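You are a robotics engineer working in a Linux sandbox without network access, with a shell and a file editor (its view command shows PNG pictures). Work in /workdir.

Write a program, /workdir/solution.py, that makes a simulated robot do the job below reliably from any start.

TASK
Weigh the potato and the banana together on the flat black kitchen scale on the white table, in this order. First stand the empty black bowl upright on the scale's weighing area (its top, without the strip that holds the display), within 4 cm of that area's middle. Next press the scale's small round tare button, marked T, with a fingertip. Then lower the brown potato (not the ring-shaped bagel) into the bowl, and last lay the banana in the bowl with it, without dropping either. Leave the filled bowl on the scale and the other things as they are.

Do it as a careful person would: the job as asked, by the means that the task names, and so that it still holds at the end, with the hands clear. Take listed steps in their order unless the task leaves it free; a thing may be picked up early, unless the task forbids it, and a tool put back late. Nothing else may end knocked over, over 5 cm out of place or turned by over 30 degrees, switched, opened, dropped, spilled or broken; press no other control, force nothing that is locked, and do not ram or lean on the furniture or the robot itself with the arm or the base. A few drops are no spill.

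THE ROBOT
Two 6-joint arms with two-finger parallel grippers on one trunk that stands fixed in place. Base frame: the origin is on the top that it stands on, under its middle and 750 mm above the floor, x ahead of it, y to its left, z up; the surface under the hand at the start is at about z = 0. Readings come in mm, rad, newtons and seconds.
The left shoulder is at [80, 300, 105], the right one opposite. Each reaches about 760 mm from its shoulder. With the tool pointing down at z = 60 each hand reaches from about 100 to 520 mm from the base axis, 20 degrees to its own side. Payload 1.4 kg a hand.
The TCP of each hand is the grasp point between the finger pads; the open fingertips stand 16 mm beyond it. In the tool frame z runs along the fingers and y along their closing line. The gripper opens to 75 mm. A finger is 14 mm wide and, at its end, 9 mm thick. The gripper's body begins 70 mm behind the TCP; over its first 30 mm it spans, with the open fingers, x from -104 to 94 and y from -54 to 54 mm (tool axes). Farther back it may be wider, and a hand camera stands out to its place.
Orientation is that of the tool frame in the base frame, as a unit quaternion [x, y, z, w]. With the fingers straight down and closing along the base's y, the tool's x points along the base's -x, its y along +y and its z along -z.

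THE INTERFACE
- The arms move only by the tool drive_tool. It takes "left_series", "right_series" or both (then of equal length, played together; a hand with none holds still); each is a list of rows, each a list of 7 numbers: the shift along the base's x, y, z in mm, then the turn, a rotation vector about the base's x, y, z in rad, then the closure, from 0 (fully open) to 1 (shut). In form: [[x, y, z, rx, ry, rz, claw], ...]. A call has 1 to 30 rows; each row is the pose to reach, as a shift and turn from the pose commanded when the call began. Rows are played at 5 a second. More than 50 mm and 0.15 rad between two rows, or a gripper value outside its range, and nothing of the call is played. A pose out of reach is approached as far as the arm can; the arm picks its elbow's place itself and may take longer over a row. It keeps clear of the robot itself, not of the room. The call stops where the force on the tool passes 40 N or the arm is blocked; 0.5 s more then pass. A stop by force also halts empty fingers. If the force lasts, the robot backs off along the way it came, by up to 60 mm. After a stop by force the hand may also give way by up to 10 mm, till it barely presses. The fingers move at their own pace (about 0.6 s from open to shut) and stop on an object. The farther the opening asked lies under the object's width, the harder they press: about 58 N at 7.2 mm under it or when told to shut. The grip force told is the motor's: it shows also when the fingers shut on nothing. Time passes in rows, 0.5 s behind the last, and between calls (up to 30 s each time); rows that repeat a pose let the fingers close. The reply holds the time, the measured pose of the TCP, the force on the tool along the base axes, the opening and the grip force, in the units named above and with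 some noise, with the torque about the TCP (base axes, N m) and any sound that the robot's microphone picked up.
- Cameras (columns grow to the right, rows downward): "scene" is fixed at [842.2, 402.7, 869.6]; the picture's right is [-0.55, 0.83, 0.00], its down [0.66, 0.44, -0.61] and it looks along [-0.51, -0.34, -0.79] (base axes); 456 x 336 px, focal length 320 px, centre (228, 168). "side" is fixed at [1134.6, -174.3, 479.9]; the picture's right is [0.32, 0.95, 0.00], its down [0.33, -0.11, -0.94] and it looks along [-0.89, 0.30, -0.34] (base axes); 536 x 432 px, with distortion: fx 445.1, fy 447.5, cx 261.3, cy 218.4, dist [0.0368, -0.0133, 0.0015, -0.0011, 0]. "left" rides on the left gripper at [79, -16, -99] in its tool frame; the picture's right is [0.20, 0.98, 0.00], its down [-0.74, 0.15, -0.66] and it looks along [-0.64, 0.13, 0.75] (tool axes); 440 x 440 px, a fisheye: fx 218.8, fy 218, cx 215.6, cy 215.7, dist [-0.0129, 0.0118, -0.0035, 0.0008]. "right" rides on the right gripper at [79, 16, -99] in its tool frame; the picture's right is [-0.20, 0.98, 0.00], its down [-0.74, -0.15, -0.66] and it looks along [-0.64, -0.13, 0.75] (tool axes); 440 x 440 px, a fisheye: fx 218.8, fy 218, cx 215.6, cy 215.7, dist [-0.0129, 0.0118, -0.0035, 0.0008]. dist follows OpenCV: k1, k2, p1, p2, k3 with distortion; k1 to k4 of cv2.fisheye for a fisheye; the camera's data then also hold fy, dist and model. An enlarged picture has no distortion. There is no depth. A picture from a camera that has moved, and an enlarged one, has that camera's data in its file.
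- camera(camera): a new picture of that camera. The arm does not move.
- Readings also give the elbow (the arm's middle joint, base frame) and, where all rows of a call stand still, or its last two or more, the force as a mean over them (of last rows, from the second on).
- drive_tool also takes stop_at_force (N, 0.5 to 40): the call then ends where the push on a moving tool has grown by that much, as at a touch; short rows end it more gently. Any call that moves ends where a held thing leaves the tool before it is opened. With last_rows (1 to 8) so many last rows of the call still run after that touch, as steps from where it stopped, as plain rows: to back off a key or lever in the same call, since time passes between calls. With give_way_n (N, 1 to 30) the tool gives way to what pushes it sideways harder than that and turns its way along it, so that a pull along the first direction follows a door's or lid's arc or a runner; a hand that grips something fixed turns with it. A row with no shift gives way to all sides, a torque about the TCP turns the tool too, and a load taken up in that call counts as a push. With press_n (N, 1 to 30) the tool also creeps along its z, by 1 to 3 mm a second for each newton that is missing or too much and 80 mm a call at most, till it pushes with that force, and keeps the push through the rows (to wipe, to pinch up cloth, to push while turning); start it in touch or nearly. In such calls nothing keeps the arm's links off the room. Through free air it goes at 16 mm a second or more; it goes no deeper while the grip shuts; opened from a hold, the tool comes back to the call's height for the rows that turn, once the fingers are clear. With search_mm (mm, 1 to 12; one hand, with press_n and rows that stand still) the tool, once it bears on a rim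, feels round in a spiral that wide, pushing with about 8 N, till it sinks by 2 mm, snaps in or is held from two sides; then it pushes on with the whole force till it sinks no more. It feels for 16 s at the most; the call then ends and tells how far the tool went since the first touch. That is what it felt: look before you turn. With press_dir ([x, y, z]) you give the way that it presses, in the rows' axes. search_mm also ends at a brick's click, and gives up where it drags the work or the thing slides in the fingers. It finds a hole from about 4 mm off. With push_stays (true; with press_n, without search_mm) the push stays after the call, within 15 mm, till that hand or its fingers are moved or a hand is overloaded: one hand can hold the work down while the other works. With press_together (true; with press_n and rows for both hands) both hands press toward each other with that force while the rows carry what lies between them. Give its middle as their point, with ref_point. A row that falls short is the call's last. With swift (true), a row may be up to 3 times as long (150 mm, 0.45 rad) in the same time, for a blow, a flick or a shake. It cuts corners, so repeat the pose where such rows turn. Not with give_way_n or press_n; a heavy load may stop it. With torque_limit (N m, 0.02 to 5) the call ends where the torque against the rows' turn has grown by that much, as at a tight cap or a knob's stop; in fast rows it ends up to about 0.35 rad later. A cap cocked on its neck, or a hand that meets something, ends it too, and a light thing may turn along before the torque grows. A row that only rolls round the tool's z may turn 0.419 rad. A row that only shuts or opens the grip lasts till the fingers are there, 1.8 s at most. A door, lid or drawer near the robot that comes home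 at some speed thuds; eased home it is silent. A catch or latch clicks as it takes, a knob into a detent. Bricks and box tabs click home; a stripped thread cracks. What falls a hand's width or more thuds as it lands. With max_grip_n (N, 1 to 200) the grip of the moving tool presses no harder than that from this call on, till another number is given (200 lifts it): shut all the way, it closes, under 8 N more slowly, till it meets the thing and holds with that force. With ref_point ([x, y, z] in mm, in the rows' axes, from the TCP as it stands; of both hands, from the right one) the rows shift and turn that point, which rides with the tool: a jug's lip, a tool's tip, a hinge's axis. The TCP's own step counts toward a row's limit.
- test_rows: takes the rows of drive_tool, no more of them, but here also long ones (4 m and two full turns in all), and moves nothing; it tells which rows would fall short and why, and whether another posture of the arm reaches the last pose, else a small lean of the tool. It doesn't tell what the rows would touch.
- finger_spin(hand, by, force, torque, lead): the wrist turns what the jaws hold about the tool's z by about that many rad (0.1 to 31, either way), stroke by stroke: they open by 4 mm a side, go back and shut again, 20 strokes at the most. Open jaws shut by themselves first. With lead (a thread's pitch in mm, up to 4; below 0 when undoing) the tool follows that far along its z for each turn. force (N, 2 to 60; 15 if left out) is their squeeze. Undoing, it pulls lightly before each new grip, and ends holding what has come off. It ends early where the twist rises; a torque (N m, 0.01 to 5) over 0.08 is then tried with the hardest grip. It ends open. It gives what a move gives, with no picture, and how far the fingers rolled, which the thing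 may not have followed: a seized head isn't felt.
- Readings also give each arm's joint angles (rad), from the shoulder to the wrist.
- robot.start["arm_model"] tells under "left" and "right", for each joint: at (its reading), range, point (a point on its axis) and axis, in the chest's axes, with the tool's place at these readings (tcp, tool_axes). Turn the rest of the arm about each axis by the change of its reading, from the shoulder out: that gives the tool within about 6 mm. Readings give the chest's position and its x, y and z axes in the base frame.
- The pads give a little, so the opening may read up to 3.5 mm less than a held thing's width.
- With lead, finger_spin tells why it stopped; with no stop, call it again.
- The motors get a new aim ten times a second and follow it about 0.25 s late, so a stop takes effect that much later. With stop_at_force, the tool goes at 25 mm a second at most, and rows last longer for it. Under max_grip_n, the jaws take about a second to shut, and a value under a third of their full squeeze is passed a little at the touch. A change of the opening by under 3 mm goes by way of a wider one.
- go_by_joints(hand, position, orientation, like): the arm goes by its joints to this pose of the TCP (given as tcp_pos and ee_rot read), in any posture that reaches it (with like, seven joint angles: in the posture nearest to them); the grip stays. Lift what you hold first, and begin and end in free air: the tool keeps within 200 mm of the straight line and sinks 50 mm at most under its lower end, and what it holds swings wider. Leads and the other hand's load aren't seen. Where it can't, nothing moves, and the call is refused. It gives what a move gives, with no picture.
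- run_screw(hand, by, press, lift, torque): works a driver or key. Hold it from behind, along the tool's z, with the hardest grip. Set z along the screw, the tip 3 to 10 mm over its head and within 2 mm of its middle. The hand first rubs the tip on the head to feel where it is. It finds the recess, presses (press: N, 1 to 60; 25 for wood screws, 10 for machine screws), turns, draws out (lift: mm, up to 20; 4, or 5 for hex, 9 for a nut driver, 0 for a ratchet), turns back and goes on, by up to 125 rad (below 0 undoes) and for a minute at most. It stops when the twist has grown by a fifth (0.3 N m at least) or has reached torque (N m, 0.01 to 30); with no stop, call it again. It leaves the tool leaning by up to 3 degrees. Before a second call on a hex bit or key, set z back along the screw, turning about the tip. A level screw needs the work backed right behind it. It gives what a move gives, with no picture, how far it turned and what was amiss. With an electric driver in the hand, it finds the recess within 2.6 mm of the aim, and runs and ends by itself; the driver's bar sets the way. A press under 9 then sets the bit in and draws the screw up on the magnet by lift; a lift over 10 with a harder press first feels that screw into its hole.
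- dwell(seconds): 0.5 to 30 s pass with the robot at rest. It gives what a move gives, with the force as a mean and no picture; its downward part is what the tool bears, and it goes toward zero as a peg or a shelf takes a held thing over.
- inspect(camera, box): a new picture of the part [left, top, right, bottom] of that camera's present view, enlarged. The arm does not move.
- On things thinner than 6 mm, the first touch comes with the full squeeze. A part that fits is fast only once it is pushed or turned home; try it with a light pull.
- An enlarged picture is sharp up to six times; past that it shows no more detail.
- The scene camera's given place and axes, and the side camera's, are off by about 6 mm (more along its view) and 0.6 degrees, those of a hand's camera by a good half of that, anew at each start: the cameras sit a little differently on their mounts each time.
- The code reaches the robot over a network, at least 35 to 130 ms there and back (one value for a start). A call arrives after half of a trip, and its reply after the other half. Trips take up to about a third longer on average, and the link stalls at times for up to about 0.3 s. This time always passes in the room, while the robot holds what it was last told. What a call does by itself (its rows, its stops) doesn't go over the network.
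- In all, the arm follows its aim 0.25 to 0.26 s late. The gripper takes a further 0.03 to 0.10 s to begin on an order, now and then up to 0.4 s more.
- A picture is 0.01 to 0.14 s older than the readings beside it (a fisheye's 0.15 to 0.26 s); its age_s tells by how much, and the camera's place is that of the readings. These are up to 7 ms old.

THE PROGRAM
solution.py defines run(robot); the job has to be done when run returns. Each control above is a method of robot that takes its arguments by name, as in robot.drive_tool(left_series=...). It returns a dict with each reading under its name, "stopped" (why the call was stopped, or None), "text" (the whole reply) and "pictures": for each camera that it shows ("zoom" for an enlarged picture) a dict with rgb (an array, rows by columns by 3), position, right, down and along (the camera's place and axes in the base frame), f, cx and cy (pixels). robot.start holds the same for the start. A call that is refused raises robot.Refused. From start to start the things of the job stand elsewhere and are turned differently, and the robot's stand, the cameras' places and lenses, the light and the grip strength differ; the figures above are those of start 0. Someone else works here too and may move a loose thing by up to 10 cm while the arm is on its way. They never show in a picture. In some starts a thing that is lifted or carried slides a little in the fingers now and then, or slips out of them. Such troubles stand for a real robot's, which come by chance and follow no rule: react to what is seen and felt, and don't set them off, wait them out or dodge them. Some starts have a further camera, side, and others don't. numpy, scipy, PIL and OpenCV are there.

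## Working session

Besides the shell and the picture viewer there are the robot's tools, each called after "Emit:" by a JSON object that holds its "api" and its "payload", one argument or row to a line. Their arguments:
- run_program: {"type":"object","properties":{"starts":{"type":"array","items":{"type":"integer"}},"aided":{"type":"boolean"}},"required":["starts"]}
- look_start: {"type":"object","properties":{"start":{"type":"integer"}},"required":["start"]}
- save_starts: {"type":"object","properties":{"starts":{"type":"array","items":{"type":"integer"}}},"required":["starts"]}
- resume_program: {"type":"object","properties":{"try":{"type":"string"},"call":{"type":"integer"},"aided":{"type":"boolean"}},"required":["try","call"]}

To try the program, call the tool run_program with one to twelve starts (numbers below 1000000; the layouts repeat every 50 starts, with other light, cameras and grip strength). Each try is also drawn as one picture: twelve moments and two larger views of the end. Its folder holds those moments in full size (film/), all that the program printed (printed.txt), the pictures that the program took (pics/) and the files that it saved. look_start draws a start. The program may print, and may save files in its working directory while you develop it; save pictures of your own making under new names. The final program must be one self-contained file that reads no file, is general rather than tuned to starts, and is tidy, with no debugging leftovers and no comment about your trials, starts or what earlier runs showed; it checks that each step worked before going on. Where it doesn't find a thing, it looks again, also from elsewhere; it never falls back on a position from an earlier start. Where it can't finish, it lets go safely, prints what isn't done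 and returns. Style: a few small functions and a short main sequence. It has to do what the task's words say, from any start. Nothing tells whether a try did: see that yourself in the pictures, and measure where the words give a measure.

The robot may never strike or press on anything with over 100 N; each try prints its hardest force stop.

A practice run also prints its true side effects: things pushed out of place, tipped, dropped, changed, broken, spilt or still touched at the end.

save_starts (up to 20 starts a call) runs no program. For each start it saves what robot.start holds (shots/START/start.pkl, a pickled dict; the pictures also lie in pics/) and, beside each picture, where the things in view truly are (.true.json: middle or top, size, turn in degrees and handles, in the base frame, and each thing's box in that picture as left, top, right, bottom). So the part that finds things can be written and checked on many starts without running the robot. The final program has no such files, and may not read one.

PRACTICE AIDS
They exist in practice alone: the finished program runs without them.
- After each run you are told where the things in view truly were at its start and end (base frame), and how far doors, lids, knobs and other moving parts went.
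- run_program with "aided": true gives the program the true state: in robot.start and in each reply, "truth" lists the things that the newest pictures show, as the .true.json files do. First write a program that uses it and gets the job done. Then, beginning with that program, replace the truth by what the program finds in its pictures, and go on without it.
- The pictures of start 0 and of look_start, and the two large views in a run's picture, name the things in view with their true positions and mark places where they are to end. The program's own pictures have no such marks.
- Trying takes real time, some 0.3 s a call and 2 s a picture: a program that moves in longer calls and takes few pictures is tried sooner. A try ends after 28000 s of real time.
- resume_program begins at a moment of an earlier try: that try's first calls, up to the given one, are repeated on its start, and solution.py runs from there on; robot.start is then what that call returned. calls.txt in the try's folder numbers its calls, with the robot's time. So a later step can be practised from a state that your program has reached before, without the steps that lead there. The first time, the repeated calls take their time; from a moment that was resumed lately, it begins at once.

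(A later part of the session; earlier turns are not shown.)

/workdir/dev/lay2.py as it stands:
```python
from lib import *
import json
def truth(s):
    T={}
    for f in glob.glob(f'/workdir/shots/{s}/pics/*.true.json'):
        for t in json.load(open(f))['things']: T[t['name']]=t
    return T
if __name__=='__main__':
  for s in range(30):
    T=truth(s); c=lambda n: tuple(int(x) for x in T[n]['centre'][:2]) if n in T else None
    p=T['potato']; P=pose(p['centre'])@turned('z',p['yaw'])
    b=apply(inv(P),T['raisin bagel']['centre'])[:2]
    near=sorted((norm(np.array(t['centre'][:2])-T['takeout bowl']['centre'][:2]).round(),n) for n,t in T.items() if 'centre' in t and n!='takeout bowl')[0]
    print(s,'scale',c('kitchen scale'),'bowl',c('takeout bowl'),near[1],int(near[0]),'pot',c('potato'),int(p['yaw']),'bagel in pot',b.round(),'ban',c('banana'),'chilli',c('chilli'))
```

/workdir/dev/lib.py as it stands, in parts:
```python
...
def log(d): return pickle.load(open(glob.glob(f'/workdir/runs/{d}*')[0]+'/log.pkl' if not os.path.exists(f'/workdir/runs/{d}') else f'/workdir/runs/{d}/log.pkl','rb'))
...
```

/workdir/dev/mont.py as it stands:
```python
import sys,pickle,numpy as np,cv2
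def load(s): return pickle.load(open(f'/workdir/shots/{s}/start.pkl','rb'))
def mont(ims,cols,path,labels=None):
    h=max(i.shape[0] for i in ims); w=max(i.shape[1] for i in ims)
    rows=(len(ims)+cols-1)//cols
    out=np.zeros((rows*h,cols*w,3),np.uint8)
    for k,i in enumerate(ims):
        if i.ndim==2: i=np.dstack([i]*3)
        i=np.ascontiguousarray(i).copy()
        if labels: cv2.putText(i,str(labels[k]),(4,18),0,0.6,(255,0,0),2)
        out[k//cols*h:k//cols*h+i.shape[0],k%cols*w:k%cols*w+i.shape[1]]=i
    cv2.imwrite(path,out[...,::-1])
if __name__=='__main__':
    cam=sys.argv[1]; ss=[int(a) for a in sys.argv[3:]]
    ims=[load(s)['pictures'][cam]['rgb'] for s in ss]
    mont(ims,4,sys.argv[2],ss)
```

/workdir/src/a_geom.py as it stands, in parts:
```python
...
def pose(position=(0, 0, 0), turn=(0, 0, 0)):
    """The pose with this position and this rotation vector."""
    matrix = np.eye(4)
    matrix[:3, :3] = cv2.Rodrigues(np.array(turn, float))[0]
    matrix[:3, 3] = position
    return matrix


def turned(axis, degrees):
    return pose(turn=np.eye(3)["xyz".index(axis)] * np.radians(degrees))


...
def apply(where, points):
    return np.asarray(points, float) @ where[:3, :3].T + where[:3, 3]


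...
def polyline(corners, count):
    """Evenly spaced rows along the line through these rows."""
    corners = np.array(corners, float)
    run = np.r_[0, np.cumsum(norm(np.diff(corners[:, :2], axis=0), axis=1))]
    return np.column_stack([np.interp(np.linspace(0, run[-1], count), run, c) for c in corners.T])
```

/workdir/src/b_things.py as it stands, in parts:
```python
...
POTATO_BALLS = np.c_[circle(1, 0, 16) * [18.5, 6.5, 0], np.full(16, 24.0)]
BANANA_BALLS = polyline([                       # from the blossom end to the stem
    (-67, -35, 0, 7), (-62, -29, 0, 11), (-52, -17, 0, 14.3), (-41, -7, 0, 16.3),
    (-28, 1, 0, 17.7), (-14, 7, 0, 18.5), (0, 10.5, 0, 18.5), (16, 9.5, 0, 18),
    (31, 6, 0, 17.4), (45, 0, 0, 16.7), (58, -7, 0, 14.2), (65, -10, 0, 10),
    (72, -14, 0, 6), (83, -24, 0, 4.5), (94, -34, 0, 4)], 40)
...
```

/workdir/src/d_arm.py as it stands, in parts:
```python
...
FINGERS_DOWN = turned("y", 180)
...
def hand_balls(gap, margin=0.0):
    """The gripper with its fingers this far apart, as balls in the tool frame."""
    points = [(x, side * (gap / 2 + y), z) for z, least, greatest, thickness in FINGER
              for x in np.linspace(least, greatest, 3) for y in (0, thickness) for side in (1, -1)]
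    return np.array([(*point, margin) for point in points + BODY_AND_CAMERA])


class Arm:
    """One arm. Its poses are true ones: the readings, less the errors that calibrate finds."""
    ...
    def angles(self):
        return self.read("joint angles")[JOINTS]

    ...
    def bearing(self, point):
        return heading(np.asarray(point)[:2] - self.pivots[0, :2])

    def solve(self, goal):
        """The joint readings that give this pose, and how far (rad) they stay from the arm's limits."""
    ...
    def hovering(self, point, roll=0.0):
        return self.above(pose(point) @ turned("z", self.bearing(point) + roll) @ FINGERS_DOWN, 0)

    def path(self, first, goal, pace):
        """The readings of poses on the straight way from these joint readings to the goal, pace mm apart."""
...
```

```bash
cd /workdir; cat dev/nest.py; cd dev; python3 lay2.py; cat ../runs/008_start4/notes.txt; cat ../runs/008_start1/notes.txt; cat ../runs/008_start1/printed.txt
```

```text
from lib import *
FINGER = polyline([(16,0,-6,6,4),(0,0,-13,8,9),(-20,0,-25,12,15),(-40,0,-45,15,21),(-55,0,-90,18,26),(-70,0,-104,20,28)],12)
def hand_points(gap,m):
    P=[(x,s*(gap/2+y),z,m) for z,_,a,b,t in FINGER for x in np.linspace(a,b,3) for y in (0,t) for s in (1,-1)]
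    return np.array(P)
PROF=polyline([(0,7),(48,7),(54,11),(58,20),(62,40),(69,60),(75,70),(85.5,70)],60)
def rest(P,rad,pot):
    r=norm(P[...,:2],axis=-1)
    g=rad[:,None]**2-(r[...,None]-PROF[:,0])**2
    a=np.where(g>0,PROF[:,1]+np.sqrt(abs(g)),-1e3).max(-1)
    g=(rad[:,None]+pot[:,3])**2-((P[...,None,:2]-pot[:,:2])**2).sum(-1)
    b=np.where(g>0,pot[:,2]+np.sqrt(abs(g)),-1e3).max(-1)
    return (np.maximum(a,b)-P[...,2]).max(-1)
B=BANANA_BALLS; w=B[:,3]**2; com=(B[:,:3]*w[:,None]).sum(0)/w.sum(); print(com)
G=pose((0,10.5,0))@FINGERS_DOWN
H=hand_points(43,3); H[:,:3]=apply(G,H[:,:3])
from scipy.optimize import differential_evolution as de
for off in [(0,0),(0,-8),(0,-14),(0,-22),(-14,0),(10,-10)]:
  for rollmax in (1,30,90):
    pot=POTATO_BALLS+[*off,31,0]
    def W(x): return pose((x[0],x[1],0))@turned('z',x[2])@turned('y',x[3])@turned('x',x[4])@pose(-com)
    def f(x):
        T=W(x); z=rest(apply(T,B[:,:3]),B[:,3],pot); zh=rest(apply(T,H[:,:3]),H[:,3],pot) if rollmax<90 else -99
        return max(z,zh)
    r=de(f,[(-40,40),(-40,40),(-180,180),(-50,50),(-rollmax,rollmax)],seed=1,popsize=25,maxiter=60,polish=False,tol=1e-4)
    T=W(r.x); print(off,rollmax,'com z %.1f'%r.fun,r.x,'banana only %.1f'%rest(apply(T,B[:,:3]),B[:,3],pot),'ends',apply(T,B[[0,-1],:3])+[0,0,r.fun])
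0 scale (430, 30) bowl (476, 327) kitchen scale tare button 245 pot (314, -204) 154 bagel in pot [115. -67.] ban (205, 108) chilli (241, 22)
1 scale (430, 30) bowl (240, 309) banana 204 pot (358, -155) -81 bagel in pot [ -80. -107.] ban (205, 108) chilli (241, 22)
2 scale (380, 30) bowl (444, 270) kitchen scale tare button 186 pot (384, -125) 127 bagel in pot [142. 136.] ban (155, 108) chilli (191, 22)
3 scale (380, -20) bowl (448, 273) kitchen scale tare button 239 pot (288, -174) 4 bagel in pot [-96.  38.] ban (155, 58) chilli (191, -28)
4 scale (430, -20) bowl (497, 217) kitchen scale tare button 183 pot (241, -283) 92 bagel in pot [140.  -4.] ban (205, 58) chilli (241, -28)
5 scale (430, 30) bowl (336, 330) banana 258 pot (296, -249) -117 bagel in pot [-114. -121.] ban (205, 108) chilli (241, 22)
6 scale (220, 20) bowl (390, -253) banana 203 pot (405, 239) -168 bagel in pot [15. 95.] ban (445, -58) chilli (409, 28)
7 scale (380, 80) bowl (396, 321) kitchen scale tare button 199 pot (259, -195) 108 bagel in pot [166.  19.] ban (155, 158) chilli (191, 72)
8 scale (220, 120) bowl (408, -147) banana 193 pot (244, 332) 40 bagel in pot [  70. -175.] ban (445, 42) chilli (409, 128)
9 scale (220, 120) bowl (391, -161) banana 210 pot (231, 371) 9 bagel in pot [ 157. -154.] ban (445, 42) chilli (409, 128)
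10 scale (380, -20) bowl (377, 164) kitchen scale tare button 157 pot (431, -216) 12 bagel in pot [-221.  122.] ban (155, 58) chilli (191, -28)
11 scale (430, -20) bowl (416, 299) kitchen scale tare button 282 pot (510, -214) 67 bagel in pot [-40. 276.] ban (205, 58) chilli (241, -28)
12 scale (430, 30) bowl (426, 396) carrot 262 pot (266, -287) -72 bagel in pot [-193.   35.] ban (205, 108) chilli (241, 22)
13 scale (430, 30) bowl (355, 311) banana 252 pot (310, -296) -38 bagel in pot [-180.  117.] ban (205, 108) chilli (241, 22)
14 scale None bowl (331, 422) apple 240 pot (412, -190) 10 bagel in pot [-144.  175.] ban (205, 158) chilli None
15 scale (430, 30) bowl (381, 368) apple 268 pot (247, -196) 143 bagel in pot [ 68. -78.] ban (205, 108) chilli (241, 22)
16 scale (380, 80) bowl (399, 354) kitchen scale tare button 229 pot (270, -229) 111 bagel in pot [202.   8.] ban (155, 158) chilli (191, 72)
17 scale (380, 30) bowl (305, 351) apple 270 pot (239, -208) 35 bagel in pot [ 26. 122.] ban (155, 108) chilli (191, 22)
18 scale (430, 30) bowl (247, 311) banana 207 pot (496, -196) 74 bagel in pot [ 28. 274.] ban (205, 108) chilli (241, 22)
19 scale (380, 30) bowl (248, 303) banana 216 pot (256, -199) 116 bagel in pot [124.  13.] ban (155, 108) chilli (191, 22)
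20 scale (430, 30) bowl (299, 356) apple 244 pot (413, -238) 99 bagel in pot [170. 148.] ban (205, 108) chilli (241, 22)
21 scale (430, -20) bowl (326, 210) banana 194 pot (480, -170) 30 bagel in pot [-194.  143.] ban (205, 58) chilli (241, -28)
22 scale (430, 80) bowl (341, 312) banana 205 pot (318, -197) -55 bagel in pot [-171.   24.] ban (205, 158) chilli (241, 72)
23 scale (380, 30) bowl (287, 274) banana 212 pot (408, -217) -42 bagel in pot [-245.  -54.] ban (155, 108) chilli (191, 22)
24 scale (430, 30) bowl (494, 291) kitchen scale tare button 207 pot (296, -229) 74 bagel in pot [115.  91.] ban (205, 108) chilli (241, 22)
25 scale (380, 80) bowl (426, 376) kitchen scale tare button 244 pot (333, -186) -30 bagel in pot [-195.   52.] ban (155, 158) chilli (191, 72)
26 scale (430, 30) bowl (337, 327) banana 256 pot (457, -255) -33 bagel in pot [-270.   18.] ban (205, 108) chilli (241, 22)
27 scale (430, 30) bowl (289, 304) banana 213 pot (449, -144) 101 bagel in pot [ 90. 195.] ban (205, 108) chilli (241, 22)
28 scale (430, 30) bowl (510, 298) kitchen scale tare button 213 pot (416, -156) -54 bagel in pot [-154. -105.] ban (205, 108) chilli (241, 22)
29 scale (430, 30) bowl (307, 323) banana 238 pot (318, -278) -129 bagel in pot [ -95. -177.] ban (205, 108) chilli (241, 22)
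[6] find scale [93. 93. 52. 34.] [419.7 -20.8  18. ]
[10] find scale [76. 44. 39. 25.] [428.6 -13.7  11.9]
[13] find scale [75. 75. 33. 30.] [430.4 -18.5  16.5]
[15] find scale [75. 36. 35. 32.] [428.7 -21.7  18.3]
[15] calib left 2 0.50 [ 0.1 -0.6  0.9 -1.6  2.   2.6] [-19.5  -4.3] [  77.8  -10.8 -100. ]
[20] find scale [87. 43. 42. 41.] [431.5 -28.   13.3]
[22] find scale [75. 75. 75. 32.] [443.8 -23.1  18.9]
[24] find scale [82. 82. 81. 35.] [445.9 -10.7  24.9]
[24] calib right 2 0.51 [-0.6  0.1  0.3 -0.3 -1.7  5.4] [-12.   -8.1] [  80.1   18.6 -102. ]
[28] find bowl [96. 29. 20. 20.] [488.5 215.8  70. ]
[29] passes left 10 every row is in reach
[29] plan bowl left 14.66 [420.5 234.   56.3] [ 30.   -8.  -47.8] [325.8  -7.6  74.3] [ 30.   -8.  -47.8]
[33] find bowl [64. 62. 24.] [481.1 218.2  70. ]
[33] seen [-7.4  2.4 -0. ] [ 0.  0. -0.]
[37] lower [-0.  -0.  -1.5] [-0.8  1.3  1.5]
[38] gripped 11.0 23.0
[40] in hand 0.41 [-5.   1.1  4.2] [-1.1  0.6  0. ] 10.4
[45] lower [-2.2  0.9 -1.8] [ 0.6 -1.5  1.7]
[45] placed bowl [395.9 -26.1  89.4]
[52] find bowl [58. 50. 50.] [398.2 -25.6  88. ]
[52] bowl off 5.92
[53] passes left 3 every row is in reach
[53] press left 32.01 [506.4  38.6  37.5] [  6.3 -30.8 -47.6] -30.83
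[57] scale at press 0.51 [-2.9 -2.1 -0. ]
[59]    !! drive_tool None ['heard: click']
[59] pressed False [-0.9 -0.8 -0.9] [4.8 0.4 8.4]
[70] find banana [100. 100.  81.  79.] [193.2  57.9  17.5]
[71] passes left 8 every row is in reach
[71] plan banana left 16.46 [219.3  69.9  20. ] [  0.  -0. -57.] [417.   11.4  88.8] [ 29.3  16.3 -46.1]
[72] find potato [100.  52.  52.  48.] [ 231.7 -283.3   24. ]
[73] passes right 10 every row is in reach
[73] plan potato right 11.30 [ 231.7 -283.3   24. ] [ -0.   0. -57.] [411.8 -32.   49.4] [  9.4   7.2 -55.8]
[77] find potato [100.  57.  54.  47.] [ 230.3 -287.5   24. ]
[77] seen [-1.4 -4.2 -0. ] [-0.  -0.  -0.4]
[80] lower [-1.5  0.7  0.2] [-0.1  1.2  1.3]
[81] gripped 59.0 26.1
[83] in hand 0.80 [-1.4 -1.2  1.6] [ 0. -0. -0.] 59.0
[86] in hand 0.84 [ 0.5 -0.3  1.7] [ 0. -0.  0.] 59.0
[92] lower [-0.2 -0.7 -1.5] [-3.4 -4.1 -2.8]
[92] placed potato [412.4 -30.9  48.9]
[99] find bowl [70. 16.  9.] [412.6 -21.4  88. ]
[99] bowl off 10.85
[99] area potato 2750.3198
[99] find potato [95. 95. 29.] [422.  -24.9  46. ]
[101] find banana [100. 100.  79.  78.] [193.   57.9  17.5]
[102] passes left 8 every row is in reach
[103] passes left 8 every row is in reach
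[103] plan banana left 27.99 [218.3  70.   21. ] [ 14.7  -1.  -55.1] [429.9  23.3  97.5] [ 34.2  22.2 -39.8]
[106] find banana [97. 97. 56. 23.] [186.3  56.7  17.5]
[106] seen [-6.8 -1.2 -0. ] [-0.   0.  -0.4]
[111] lower [ 0.4 -1.7 -0.1] [ 0.5 -0.3  1.8]
[112] gripped 28.9 21.6
[114] in hand 0.93 [ 1.8 -0.2  5.6] [-6.2 -2.3 -2.2] 27.7
[117] in hand 0.96 [ 0.6 -0.1 -1.4] [ 1.6  0.7 -0.8] 26.7
[122] lower [-0.2 -0.1 -1.5] [ 1.8 -0.9  1.1]
[122] placed banana [418.5  16.   76.7]
[129] find bowl [50. 11. 11.] [418.9 -18.9  88. ]
[129] bowl off 17.23
[129] area banana 3848.4219
[129] area potato 2647.3833
[6] find scale [89. 86. 50. 45.] [427.4  42.6  18. ]
[10] find scale [75. 43. 39. 35.] [437.6  39.3  17.9]
[12] find scale [73. 36. 34. 31.] [436.6  44.4  16.2]
[14] find scale [68. 68. 68. 32.] [427.7  44.7  15.3]
[14] calib left 2 0.39 [-0.2 -0.1 -0.2 -3.1  0.4  1.6] [-19.6  11.4] [ 81.2 -19.5 -99.6]
[20] find scale [75. 46. 36. 32.] [424.2  39.4  24.9]
[23] find scale [69. 47. 41. 36.] [431.4  34.3  24.3]
the right hand did not get to [421.  87. 118.]. Not done: find the scale, stand the bowl on the scale, tare, put the potato in the bowl, lay the banana in the bowl.
```

View /workdir/runs/008_start4/film.png

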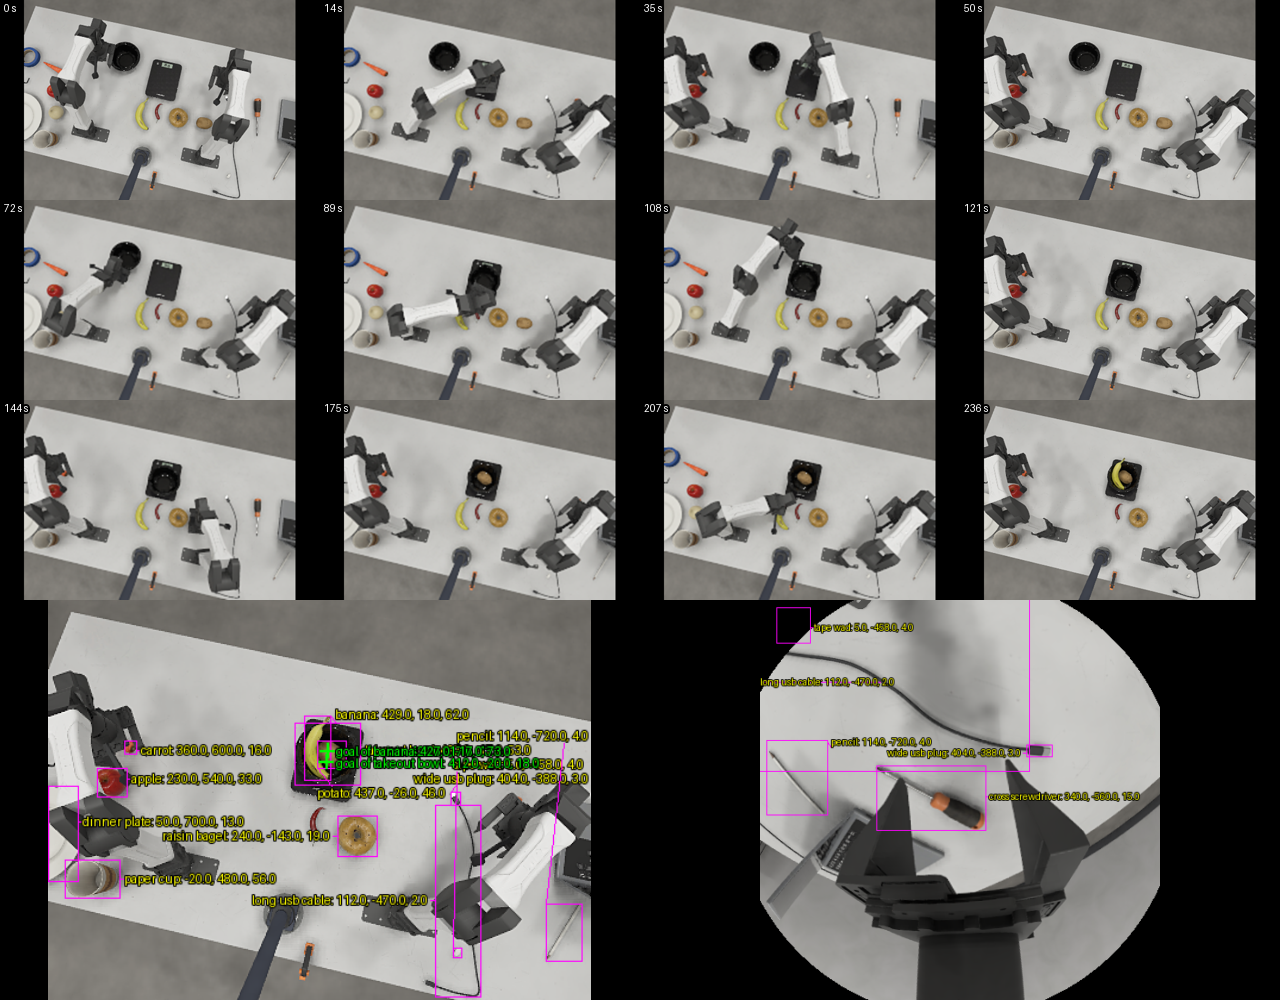

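```bash
cd /workdir/dev; cat > x2.py <<'E'
from lib import *
L=log('008_start1')
A=Arm(NS(start=L[0][2]),'right'); print(np.degrees(A.limits))
for i,(n,k,r) in enumerate(L):
    if i>=17 and n=='drive_tool':
        print(i,list(k),len(k.get('right_series',[])),np.degrees(r['right_joint angles']),r['right_tcp_pos']); print(r['text'][:400])
E
python3 x2.py
```

```text
[[-148.  173.]
 [ -88.  118.]
 [   2.  175.]
 [ -88.   88.]
 [   2.  178.]
 [-118.  118.]]
17 ['right_series'] 19 [34.7 59.1  0.  17.4 82.7 88.6 50.8] [473.7, 33.0, 122.6]
clock: 33.7
left_tcp_pos: [272.1, 427.0, 152.1]
left_ee_rot: [-0.29, 0.957, 0.001, 0.005]
left_contact_force: [-1.5, -1.1, -0.8]
left_moment: [0.05, 0.01, 0.01]
left_opening: 75.2
left_grip_force: 0.1
left_joint angles: [-0.546, 0.066, 0.0, 1.648, 1.417, 1.571, 0.042]
left_elbow: [93.5, 318.2, 368.0]
right_tcp_pos: [473.7, 33.0, 122.6]
right_ee_rot: [0.135, 0.974, 0.131, 0.124]
right_contact_force
18 ['right_series'] 2 [35.  55.6  0.  28.  78.1 88.5 51.2] [467.0, 31.9, 105.7]
clock: 34.8
left_tcp_pos: [272.2, 426.9, 152.1]
left_ee_rot: [-0.29, 0.957, 0.001, 0.005]
left_contact_force: [-2.2, -2.0, -0.9]
left_moment: [0.06, -0.02, -0.03]
left_opening: 75.2
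left_grip_force: 0.0
left_joint angles: [-0.546, 0.066, 0.0, 1.648, 1.417, 1.571, 0.042]
left_elbow: [91.8, 320.4, 369.5]
right_tcp_pos: [467.0, 31.9, 105.7]
right_ee_rot: [0.137, 0.978, 0.118, 0.107]
right_contact_for
20 ['right_series'] 2 [34.8 48.2  0.  39.2 70.3 88.3 51.3] [468.2, 31.7, 120.9]
clock: 36.9
left_tcp_pos: [272.2, 426.9, 152.1]
left_ee_rot: [-0.29, 0.957, 0.001, 0.005]
left_contact_force: [-1.6, -1.1, -0.2]
left_moment: [0.07, -0.04, -0.04]
left_opening: 75.2
left_grip_force: 0.0
left_joint angles: [-0.546, 0.066, 0.0, 1.648, 1.417, 1.571, 0.042]
left_elbow: [91.8, 320.4, 369.5]
right_tcp_pos: [468.2, 31.7, 120.9]
right_ee_rot: [0.138, 0.971, 0.143, 0.133]
right_contact_for
21 ['right_series'] 11 [42.9 57.5  0.  22.5 71.9 89.2  0.3] [459.5, 74.9, 116.7]
clock: 39.8
left_tcp_pos: [272.2, 426.9, 152.1]
left_ee_rot: [-0.29, 0.957, 0.001, 0.005]
left_contact_force: [-1.4, -1.1, -0.3]
left_moment: [0.02, -0.01, 0.05]
left_opening: 75.2
left_grip_force: 0.1
left_joint angles: [-0.546, 0.066, 0.0, 1.646, 1.417, 1.571, 0.042]
left_elbow: [93.9, 320.8, 367.6]
right_tcp_pos: [459.5, 74.9, 116.7]
right_ee_rot: [-0.354, 0.903, 0.096, 0.224]
right_contact_for
23 ['right_series'] 11 [ 46.6  59.3   0.   18.9  77.2  89.9 -22.9] [441.9, 78.9, 113.2]
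clock: 42.2
left_tcp_pos: [272.3, 426.9, 152.1]
left_ee_rot: [-0.29, 0.957, 0.001, 0.005]
left_contact_force: [-0.3, -0.4, -0.4]
left_moment: [0.03, 0.0, -0.05]
left_opening: 75.2
left_grip_force: 0.2
left_joint angles: [-0.546, 0.066, 0.0, 1.646, 1.417, 1.571, 0.042]
left_elbow: [93.9, 320.8, 367.6]
right_tcp_pos: [441.9, 78.9, 113.2]
right_ee_rot: [-0.557, 0.803, 0.044, 0.208]
right_contact_forc
24 ['right_series'] 3 [ 46.8  43.8   0.   40.6  62.8  90.6 -23. ] [441.0, 78.5, 155.3]
clock: 43.5
left_tcp_pos: [272.3, 426.9, 152.1]
left_ee_rot: [-0.29, 0.957, 0.001, 0.005]
left_contact_force: [-1.0, 0.2, -0.3]
left_moment: [0.03, -0.01, 0.0]
left_opening: 75.2
left_grip_force: 0.1
left_joint angles: [-0.546, 0.066, 0.0, 1.646, 1.417, 1.571, 0.042]
left_elbow: [93.9, 320.8, 367.6]
right_tcp_pos: [441.0, 78.5, 155.3]
right_ee_rot: [-0.548, 0.787, 0.053, 0.278]
right_contact_force
25 ['right_series'] 20 [-35.    4.7   0.   94.2  80.6  90.2   0.2] [265.4, -444.0, 148.5]
clock: 48.2
left_tcp_pos: [272.3, 426.9, 152.2]
left_ee_rot: [-0.29, 0.957, 0.001, 0.005]
left_contact_force: [-0.3, -1.4, 0.1]
left_moment: [0.06, 0.02, 0.05]
left_opening: 75.2
left_grip_force: 0.0
left_joint angles: [-0.546, 0.066, 0.0, 1.646, 1.417, 1.571, 0.042]
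left_elbow: [93.9, 320.8, 367.6]
right_tcp_pos: [265.4, -444.0, 148.5]
right_ee_rot: [0.302, 0.953, -0.003, 0.003]
right_contact_for
```

```bash
cd /workdir/dev; cat > x2.py <<'E'
from lib import *
L=log('008_start1')
n,k,r=L[23]; print(r['text'][r['text'].index('right_elbow'):]); print(np.array(k['right_series'])*[1,1,1,57,57,57,1])
n,k,r=L[21]; print(r['text'][r['text'].index('right_elbow'):]);
n,k,r=L[17]; print(r['text'][r['text'].index('right_elbow'):]);
A=Arm(NS(start=L[0][2]),'right'); A.reply=L[21][2]
S=pose((427.4,42.6,18)); b=A.bearing(S[:3,3])
g=A.hovering(apply(S@turned('z',b+55),(45,0,95)),55)
for w in A.path(A.angles(),g,30): q,m=A.solve(w); print(w[:3,3],np.degrees(q),round(m,2))
E
python3 x2.py
```

```text
right_elbow: [231.0, -118.1, 240.0]
right hand out of reach, approached as far as the arm can: row 5 (row 5: the arm can't take that pose from this posture; short by 2.0 mm and 0.052 rad)
right joints allow a turn about the tool's z of: [0.0, -1.571]
chest position: [-0.1, -0.1, 104.9]
chest axes: [[1.0, 0.0, 0.0], [0.0, 1.0, 0.0], [0.0, 0.0, 1.0]]
[[ -3.8   1.2   0.2  -2.4  -1.2   5.2   0. ]
 [ -7.6   2.5   0.5  -4.7  -2.4  10.5   0. ]
 [-11.5   3.7   0.7  -7.   -3.6  15.8   0. ]
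 [-15.3   4.9   1.   -9.2  -4.8  21.2   0. ]
 [-19.1   6.2   1.2 -11.4  -5.9  26.6   0. ]
 [-22.9   7.4   1.5 -13.5  -7.   32.    0. ]
 [-26.8   8.7   1.7 -15.6  -8.2  37.4   0. ]
 [-30.6   9.9   2.  -17.6  -9.3  42.9   0. ]
 [-34.4  11.1   2.2 -19.5 -10.3  48.4   0. ]
 [-38.2  12.4   2.5 -21.4 -11.4  54.    0. ]
 [-38.2  12.4   2.5 -21.4 -11.4  54.    0. ]]
right_elbow: [236.1, -136.5, 246.0]
right joints allow a turn about the tool's z of: [2.094, -2.094]
chest position: [-0.1, -0.1, 104.9]
chest axes: [[1.0, 0.0, 0.0], [0.0, 1.0, 0.0], [0.0, 0.0, 1.0]]
right_elbow: [264.3, -159.3, 241.5]
right hand out of reach, approached as far as the arm can: row 18 (row 18: joint 4 at its end (1 is at the shoulder); short by 3.0 mm and 0.0 rad)
right joints allow a turn about the tool's z of: [0.0, 0.0]
chest position: [-0.1, -0.1, 104.9]
chest axes: [[1.0, 0.0, 0.0], [0.0, 1.0, 0.0], [0.0, 0.0, 1.0]]
[459.4  74.8 115.4] [42.9 57.5 22.6 71.9 89.2  0.3] 0.28
[455.5  76.  115.1] [43.8 60.3 16.8 75.6 89.4 -4.8] 0.22
[451.7  77.3 114.9] [44.6 61.8 13.8 77.9 89.7 -9.9] -1.0
[447.9  78.5 114.6] [ 45.5  63.3  10.7  80.2  89.9 -15.1] -1.0
[444.1  79.7 114.4] [ 46.3  63.6   9.9  81.4  90.1 -20.2] -1.0
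[440.2  81.  114.2] [ 47.2  63.6  10.   82.2  90.4 -25.3] -1.0
[436.4  82.2 113.9] [ 48.   63.2  10.8  82.6  90.6 -30.4] -1.0
[432.6  83.5 113.7] [ 48.8  61.8  13.8  81.9  90.8 -35.6] -1.0
[428.8  84.7 113.5] [ 49.6  60.5  16.5  81.4  91.  -40.7] 0.11
[425.   85.9 113.2] [ 50.4  57.8  22.   79.5  91.2 -45.9] 0.15
[421.1  87.2 113. ] [ 51.1  55.9  25.9  78.3  91.4 -51.1] 0.17
```

```bash
cd /workdir/dev; python3 ban.py 007_start0 008_start4 008_start6 008_start8; python3 pot.py 007_start0 008_start4 008_start6 008_start8; python3 - <<'E'
from lay2 import *
T=truth(4)
for n in ('takeout bowl','potato','banana','kitchen scale pan'): print(n,T[n])
E
ls ../runs/008_start4/pics
```

```text
007_start0 139 r 34 z -7 ypr [-76. -24.  19.] blossom r 48 z -44 gaps [ 4  5  7  8  9  9  8  7  5  2  3 12 15 21] res 7
007_start0 147 r 36 z -25 ypr [-81. -31. -17.] blossom r 57 z -51 gaps [-6 -4  0  1  1  0 -2 -2 -2 -1  2 11 19 28] res 7
008_start4 121 r 39 z -7 ypr [-68. -24.  19.] blossom r 43 z -44 gaps [ 9 10 10  9  8  6  4  2  0 -2  2 12 17 24] res 6
008_start4 131 r 36 z -24 ypr [-83. -32. -14.] blossom r 57 z -52 gaps [-6 -4 -1  1  1 -1 -2 -1 -1  0  3 13 20 28] res 7
008_start6 126 r 36 z -6 ypr [-133.   19.   29.] blossom r 93 z -0 gaps [  1 -11 -11  -5   1   7  12  16  17  15  12  10   4  -2] res 68
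008_start6 136 r 33 z -12 ypr [-150.  -13.   36.] blossom r 90 z -46 gaps [ 24   8  -4 -16  -6   4  15  25  31  29  24  19   9  -3] res 73
008_start8 161 r 35 z -9 ypr [-79. -26.  22.] blossom r 48 z -50 gaps [ 3  4  5  6  7  7  7  7  6  4  4 12 15 20] res 10
008_start8 170 r 36 z -24 ypr [-83. -31. -13.] blossom r 57 z -52 gaps [-7 -4 -1  1  1  0 -2 -1 -1  0  3 12 19 27] res 8
007_start0 believed off [14.1 -4.1] true off [18.  4.] tool x [-15.9 -49.7 -22.9] y [-54.   18.2  -1.8] z [  8.9  21.2 -52.2] bowl moved [4. 2. 0.]
    gap 59 clearance by level [3.9 3.3 3.6 4.2 3.7 3.3 2.9 2.5 7.9]
    gap 68 clearance by level [-0.6 -0.9 -0.7  0.4 -0.5 -1.1 -1.3  1.   8. ]
008_start4 believed off [14.2 -5.3] true off [15. -2.] tool x [-17.8 -53.4  -9. ] y [-53.2  19.   -7.8] z [ 10.4   6.  -55.7] bowl moved [7. 2. 0.]
    gap 59 clearance by level [ 6.8  6.3  6.8  7.4  8.3 10.2 13.8 12.  22.2]
    gap 68 clearance by level [ 2.8  2.3  2.7  3.7  4.7  7.2 10.5 10.8 18.4]
008_start6 believed off [ -6.4 -14.9] true off [-10. -15.] tool x [-50.5  24.1 -10.8] y [25.5 50.5 -6.6] z [  6.8 -10.7 -55.6] bowl moved [ 1. -6.  0.]
    gap 59 clearance by level [ 3.3  3.3  3.3  3.   3.5  4.3  6.7 10.7 17.8]
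    gap 68 clearance by level [-0.9 -1.  -1.4 -1.1 -0.8  1.   3.6 10.3 18. ]
008_start8 believed off [-12.  -11.2] true off [-20. -15.] tool x [-41.2  38.9  -6.4] y [39.2 41.4 -0.4] z [  4.4  -4.7 -56.6] bowl moved [-4. -5.  8.]
    gap 59 clearance by level [ 0.8 -1.6 -2.1 -2.3 -2.4 -0.2  9.4 17.2 25. ]
    gap 68 clearance by level [-4.3 -5.9 -6.3 -6.3 -6.  -0.4  9.5 17.2 25.3]
takeout bowl {'name': 'takeout bowl', 'centre': [497.0, 217.0, 35.0], 'size': [171.0, 171.0, 70.0], 'yaw': -19.0, 'tilt': 0, 'foot_top_z': [0.0, 70.0], 'box': [54, 142, 196, 268]}
potato {'name': 'potato', 'centre': [241.0, -283.0, 24.0], 'size': [85.0, 61.0, 48.0], 'yaw': 92.0, 'tilt': 0, 'foot_top_z': [0.0, 48.0]}
banana {'name': 'banana', 'centre': [205.0, 58.0, 16.0], 'corners': [[144.0, 2.0, 18.0], [304.0, 48.0, 16.0], [263.0, 78.0, 14.0], [143.0, 40.0, 13.0]], 'top_z': 35.0, 'box': [7, 23, 26, 49]}
kitchen scale pan {'name': 'kitchen scale pan', 'top': [412.0, -20.0, 18.0], 'size': [146.0, 140.0], 'yaw': 90.0}
000_left.json
000_left.png
000_right.json
000_right.png
000_scene.json
000_scene.png
000_side.json
000_side.png
006_scene.json
006_scene.png
007_left.json
007_left.png
011_left.json
011_left.png
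015_left.json
015_left.png
017_left.json
017_left.png
021_right.json
021_right.png
024_right.json
024_right.png
026_right.json
026_right.png
029_right.json
029_right.png
034_scene.json
034_scene.png
040_left.json
040_left.png
049_left.json
049_left.png
064_left.json
064_left.png
071_left.json
071_left.png
085_zoom.json
085_zoom.png
086_zoom.json
086_zoom.png
087_scene.json
087_scene.png
089_scene.json
089_scene.png
095_right.json
095_right.png
102_right.json
102_right.png
106_right.json
106_right.png
120_right.json
120_right.png
123_scene.json
123_scene.png
129_left.json
129_left.png
138_left.json
138_left.png
141_left.json
141_left.png
155_left.json
155_left.png
157_zoom.json
157_zoom.png
158_zoom.json
158_zoom.png
```

```bash
cd /workdir/dev; cat > nest3.py <<'E'
from lib import *
from scipy.optimize import differential_evolution as de
from multiprocessing import Pool
PROF=polyline([(0,4),(52,4),(58,10),(61,20),(64,40),(69,60),(75,70),(85.5,70)],60)
def rest(P,rad,pot):
    r=norm(P[...,:2],axis=-1)
    g=rad[:,None]**2-(r[...,None]-PROF[:,0])**2
    a=np.where(g>0,PROF[:,1]+np.sqrt(abs(g)),-1e3).max(-1)
    g=(rad[:,None]+pot[:,3])**2-((P[...,None,:2]-pot[:,:2])**2).sum(-1)
    b=np.where(g>0,pot[:,2]+np.sqrt(abs(g)),-1e3).max(-1)
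    return (np.maximum(a,b)-P[...,2]).max(-1)
B=BANANA_BALLS; w=B[:,3]**2; com=(B[:,:3]*w[:,None]).sum(0)/w.sum()
def grasp(gx,lean,dz):
    y=np.interp(gx,B[:,0],B[:,1]); a=np.degrees(np.arctan2(np.interp(gx+5,B[:,0],B[:,1])-np.interp(gx-5,B[:,0],B[:,1]),10))
    return pose((gx,y,dz))@turned('z',a)@turned('y',lean)@FINGERS_DOWN
def job(a):
    off,heel,gx,m=a
    H0=hand_balls(36,m)
    pot=POTATO_BALLS+[0,-off,28,0]
    def W(x): return pose((x[0],x[1],0))@turned('z',x[2])@turned('y',x[3])@turned('x',x[4])
    def f(x):
        T=W(x); z=rest(apply(T,B[:,:3]),B[:,3]+1,pot); zh=rest(apply(T@grasp(gx,x[5],3)@turned('z',heel),H0[:,:3]),H0[:,3],pot)
        return max(z,zh)+apply(T,com)[2]
    r=de(f,[(-20,45),(0,45),(-80,30),(-45,-15),(-30,40),(-15,15)],seed=1,popsize=16,maxiter=70,polish=False,tol=1e-4)
    T=W(r.x); z=r.fun-apply(T,com)[2]
    return '%s com z %.1f %s slack %.1f ends %s %s'%(a,r.fun-70,r.x,z-rest(apply(T,B[:,:3]),B[:,3],pot),*(apply(T,B[[0,-1],:3])+[0,0,z]).round())
if __name__=='__main__':
    print(com, os.cpu_count())
    for l in Pool().map(job,[(o,h,g,m) for o in (5,10) for h in (0,180) for g in (15,28,40) for m in (2,)]): print(l)
E
time python3 nest3.py
```

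```text
[ 0.6 -0.2  0. ] 2
(5, 0, 15, 2) com z -13.1 [ 25.5  24.3 -40.1 -26.5  28.1   5.9] slack 1.2 ends [-35.  35.  12.] [ 76. -57.  84.]
(5, 0, 28, 2) com z -13.7 [ 25.9  24.7 -40.  -27.   25.7   8.6] slack 1.3 ends [-35.  34.  12.] [ 75. -57.  86.]
(5, 0, 40, 2) com z -15.0 [ 25.8  26.9 -37.6 -29.5  18.3  15. ] slack 1.2 ends [-36.  33.  12.] [ 75. -52.  92.]
(5, 180, 15, 2) com z -13.2 [ 23.4  25.  -37.6 -25.7  26.3   8.7] slack 1.3 ends [-38.  33.  14.] [ 77. -55.  84.]
(5, 180, 28, 2) com z -13.7 [ 24.7  26.  -37.  -27.1  25.7  10. ] slack 1.1 ends [-36.  33.  12.] [ 78. -53.  86.]
(5, 180, 40, 2) com z -14.9 [ 28.   24.7 -42.  -28.9  19.9  14.4] slack 1.1 ends [-33.  36.  12.] [ 72. -58.  90.]
(10, 0, 15, 2) com z -15.6 [ 19.9  23.9 -30.9 -26.9  21.6   4.7] slack 1.4 ends [-43.  24.  12.] [ 80. -49.  86.]
(10, 0, 28, 2) com z -15.8 [ 23.5  20.1 -40.4 -27.2  20.5  -3.7] slack 1.4 ends [-39.  30.  12.] [ 71. -62.  86.]
(10, 0, 40, 2) com z -16.0 [ 24.6  19.6 -42.8 -28.4  18.3   8.5] slack 1.3 ends [-37.  32.  12.] [ 67. -64.  89.]
(10, 180, 15, 2) com z -15.4 [ 20.3  23.7 -31.6 -27.2  22.3   8.2] slack 1.0 ends [-42.  24.  12.] [ 80. -50.  86.]
(10, 180, 28, 2) com z -15.7 [ 24.5  19.  -43.  -27.   21.7   3.7] slack 1.2 ends [-37.  32.  12.] [ 68. -65.  86.]
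(10, 180, 40, 2) com z -16.2 [ 20.6  24.5 -32.  -30.8  13.8  12.1] slack 1.0 ends [-43.  24.  12.] [ 75. -49.  95.]
real	1m7.533s
user	1m50.147s
sys	0m0.286s
```

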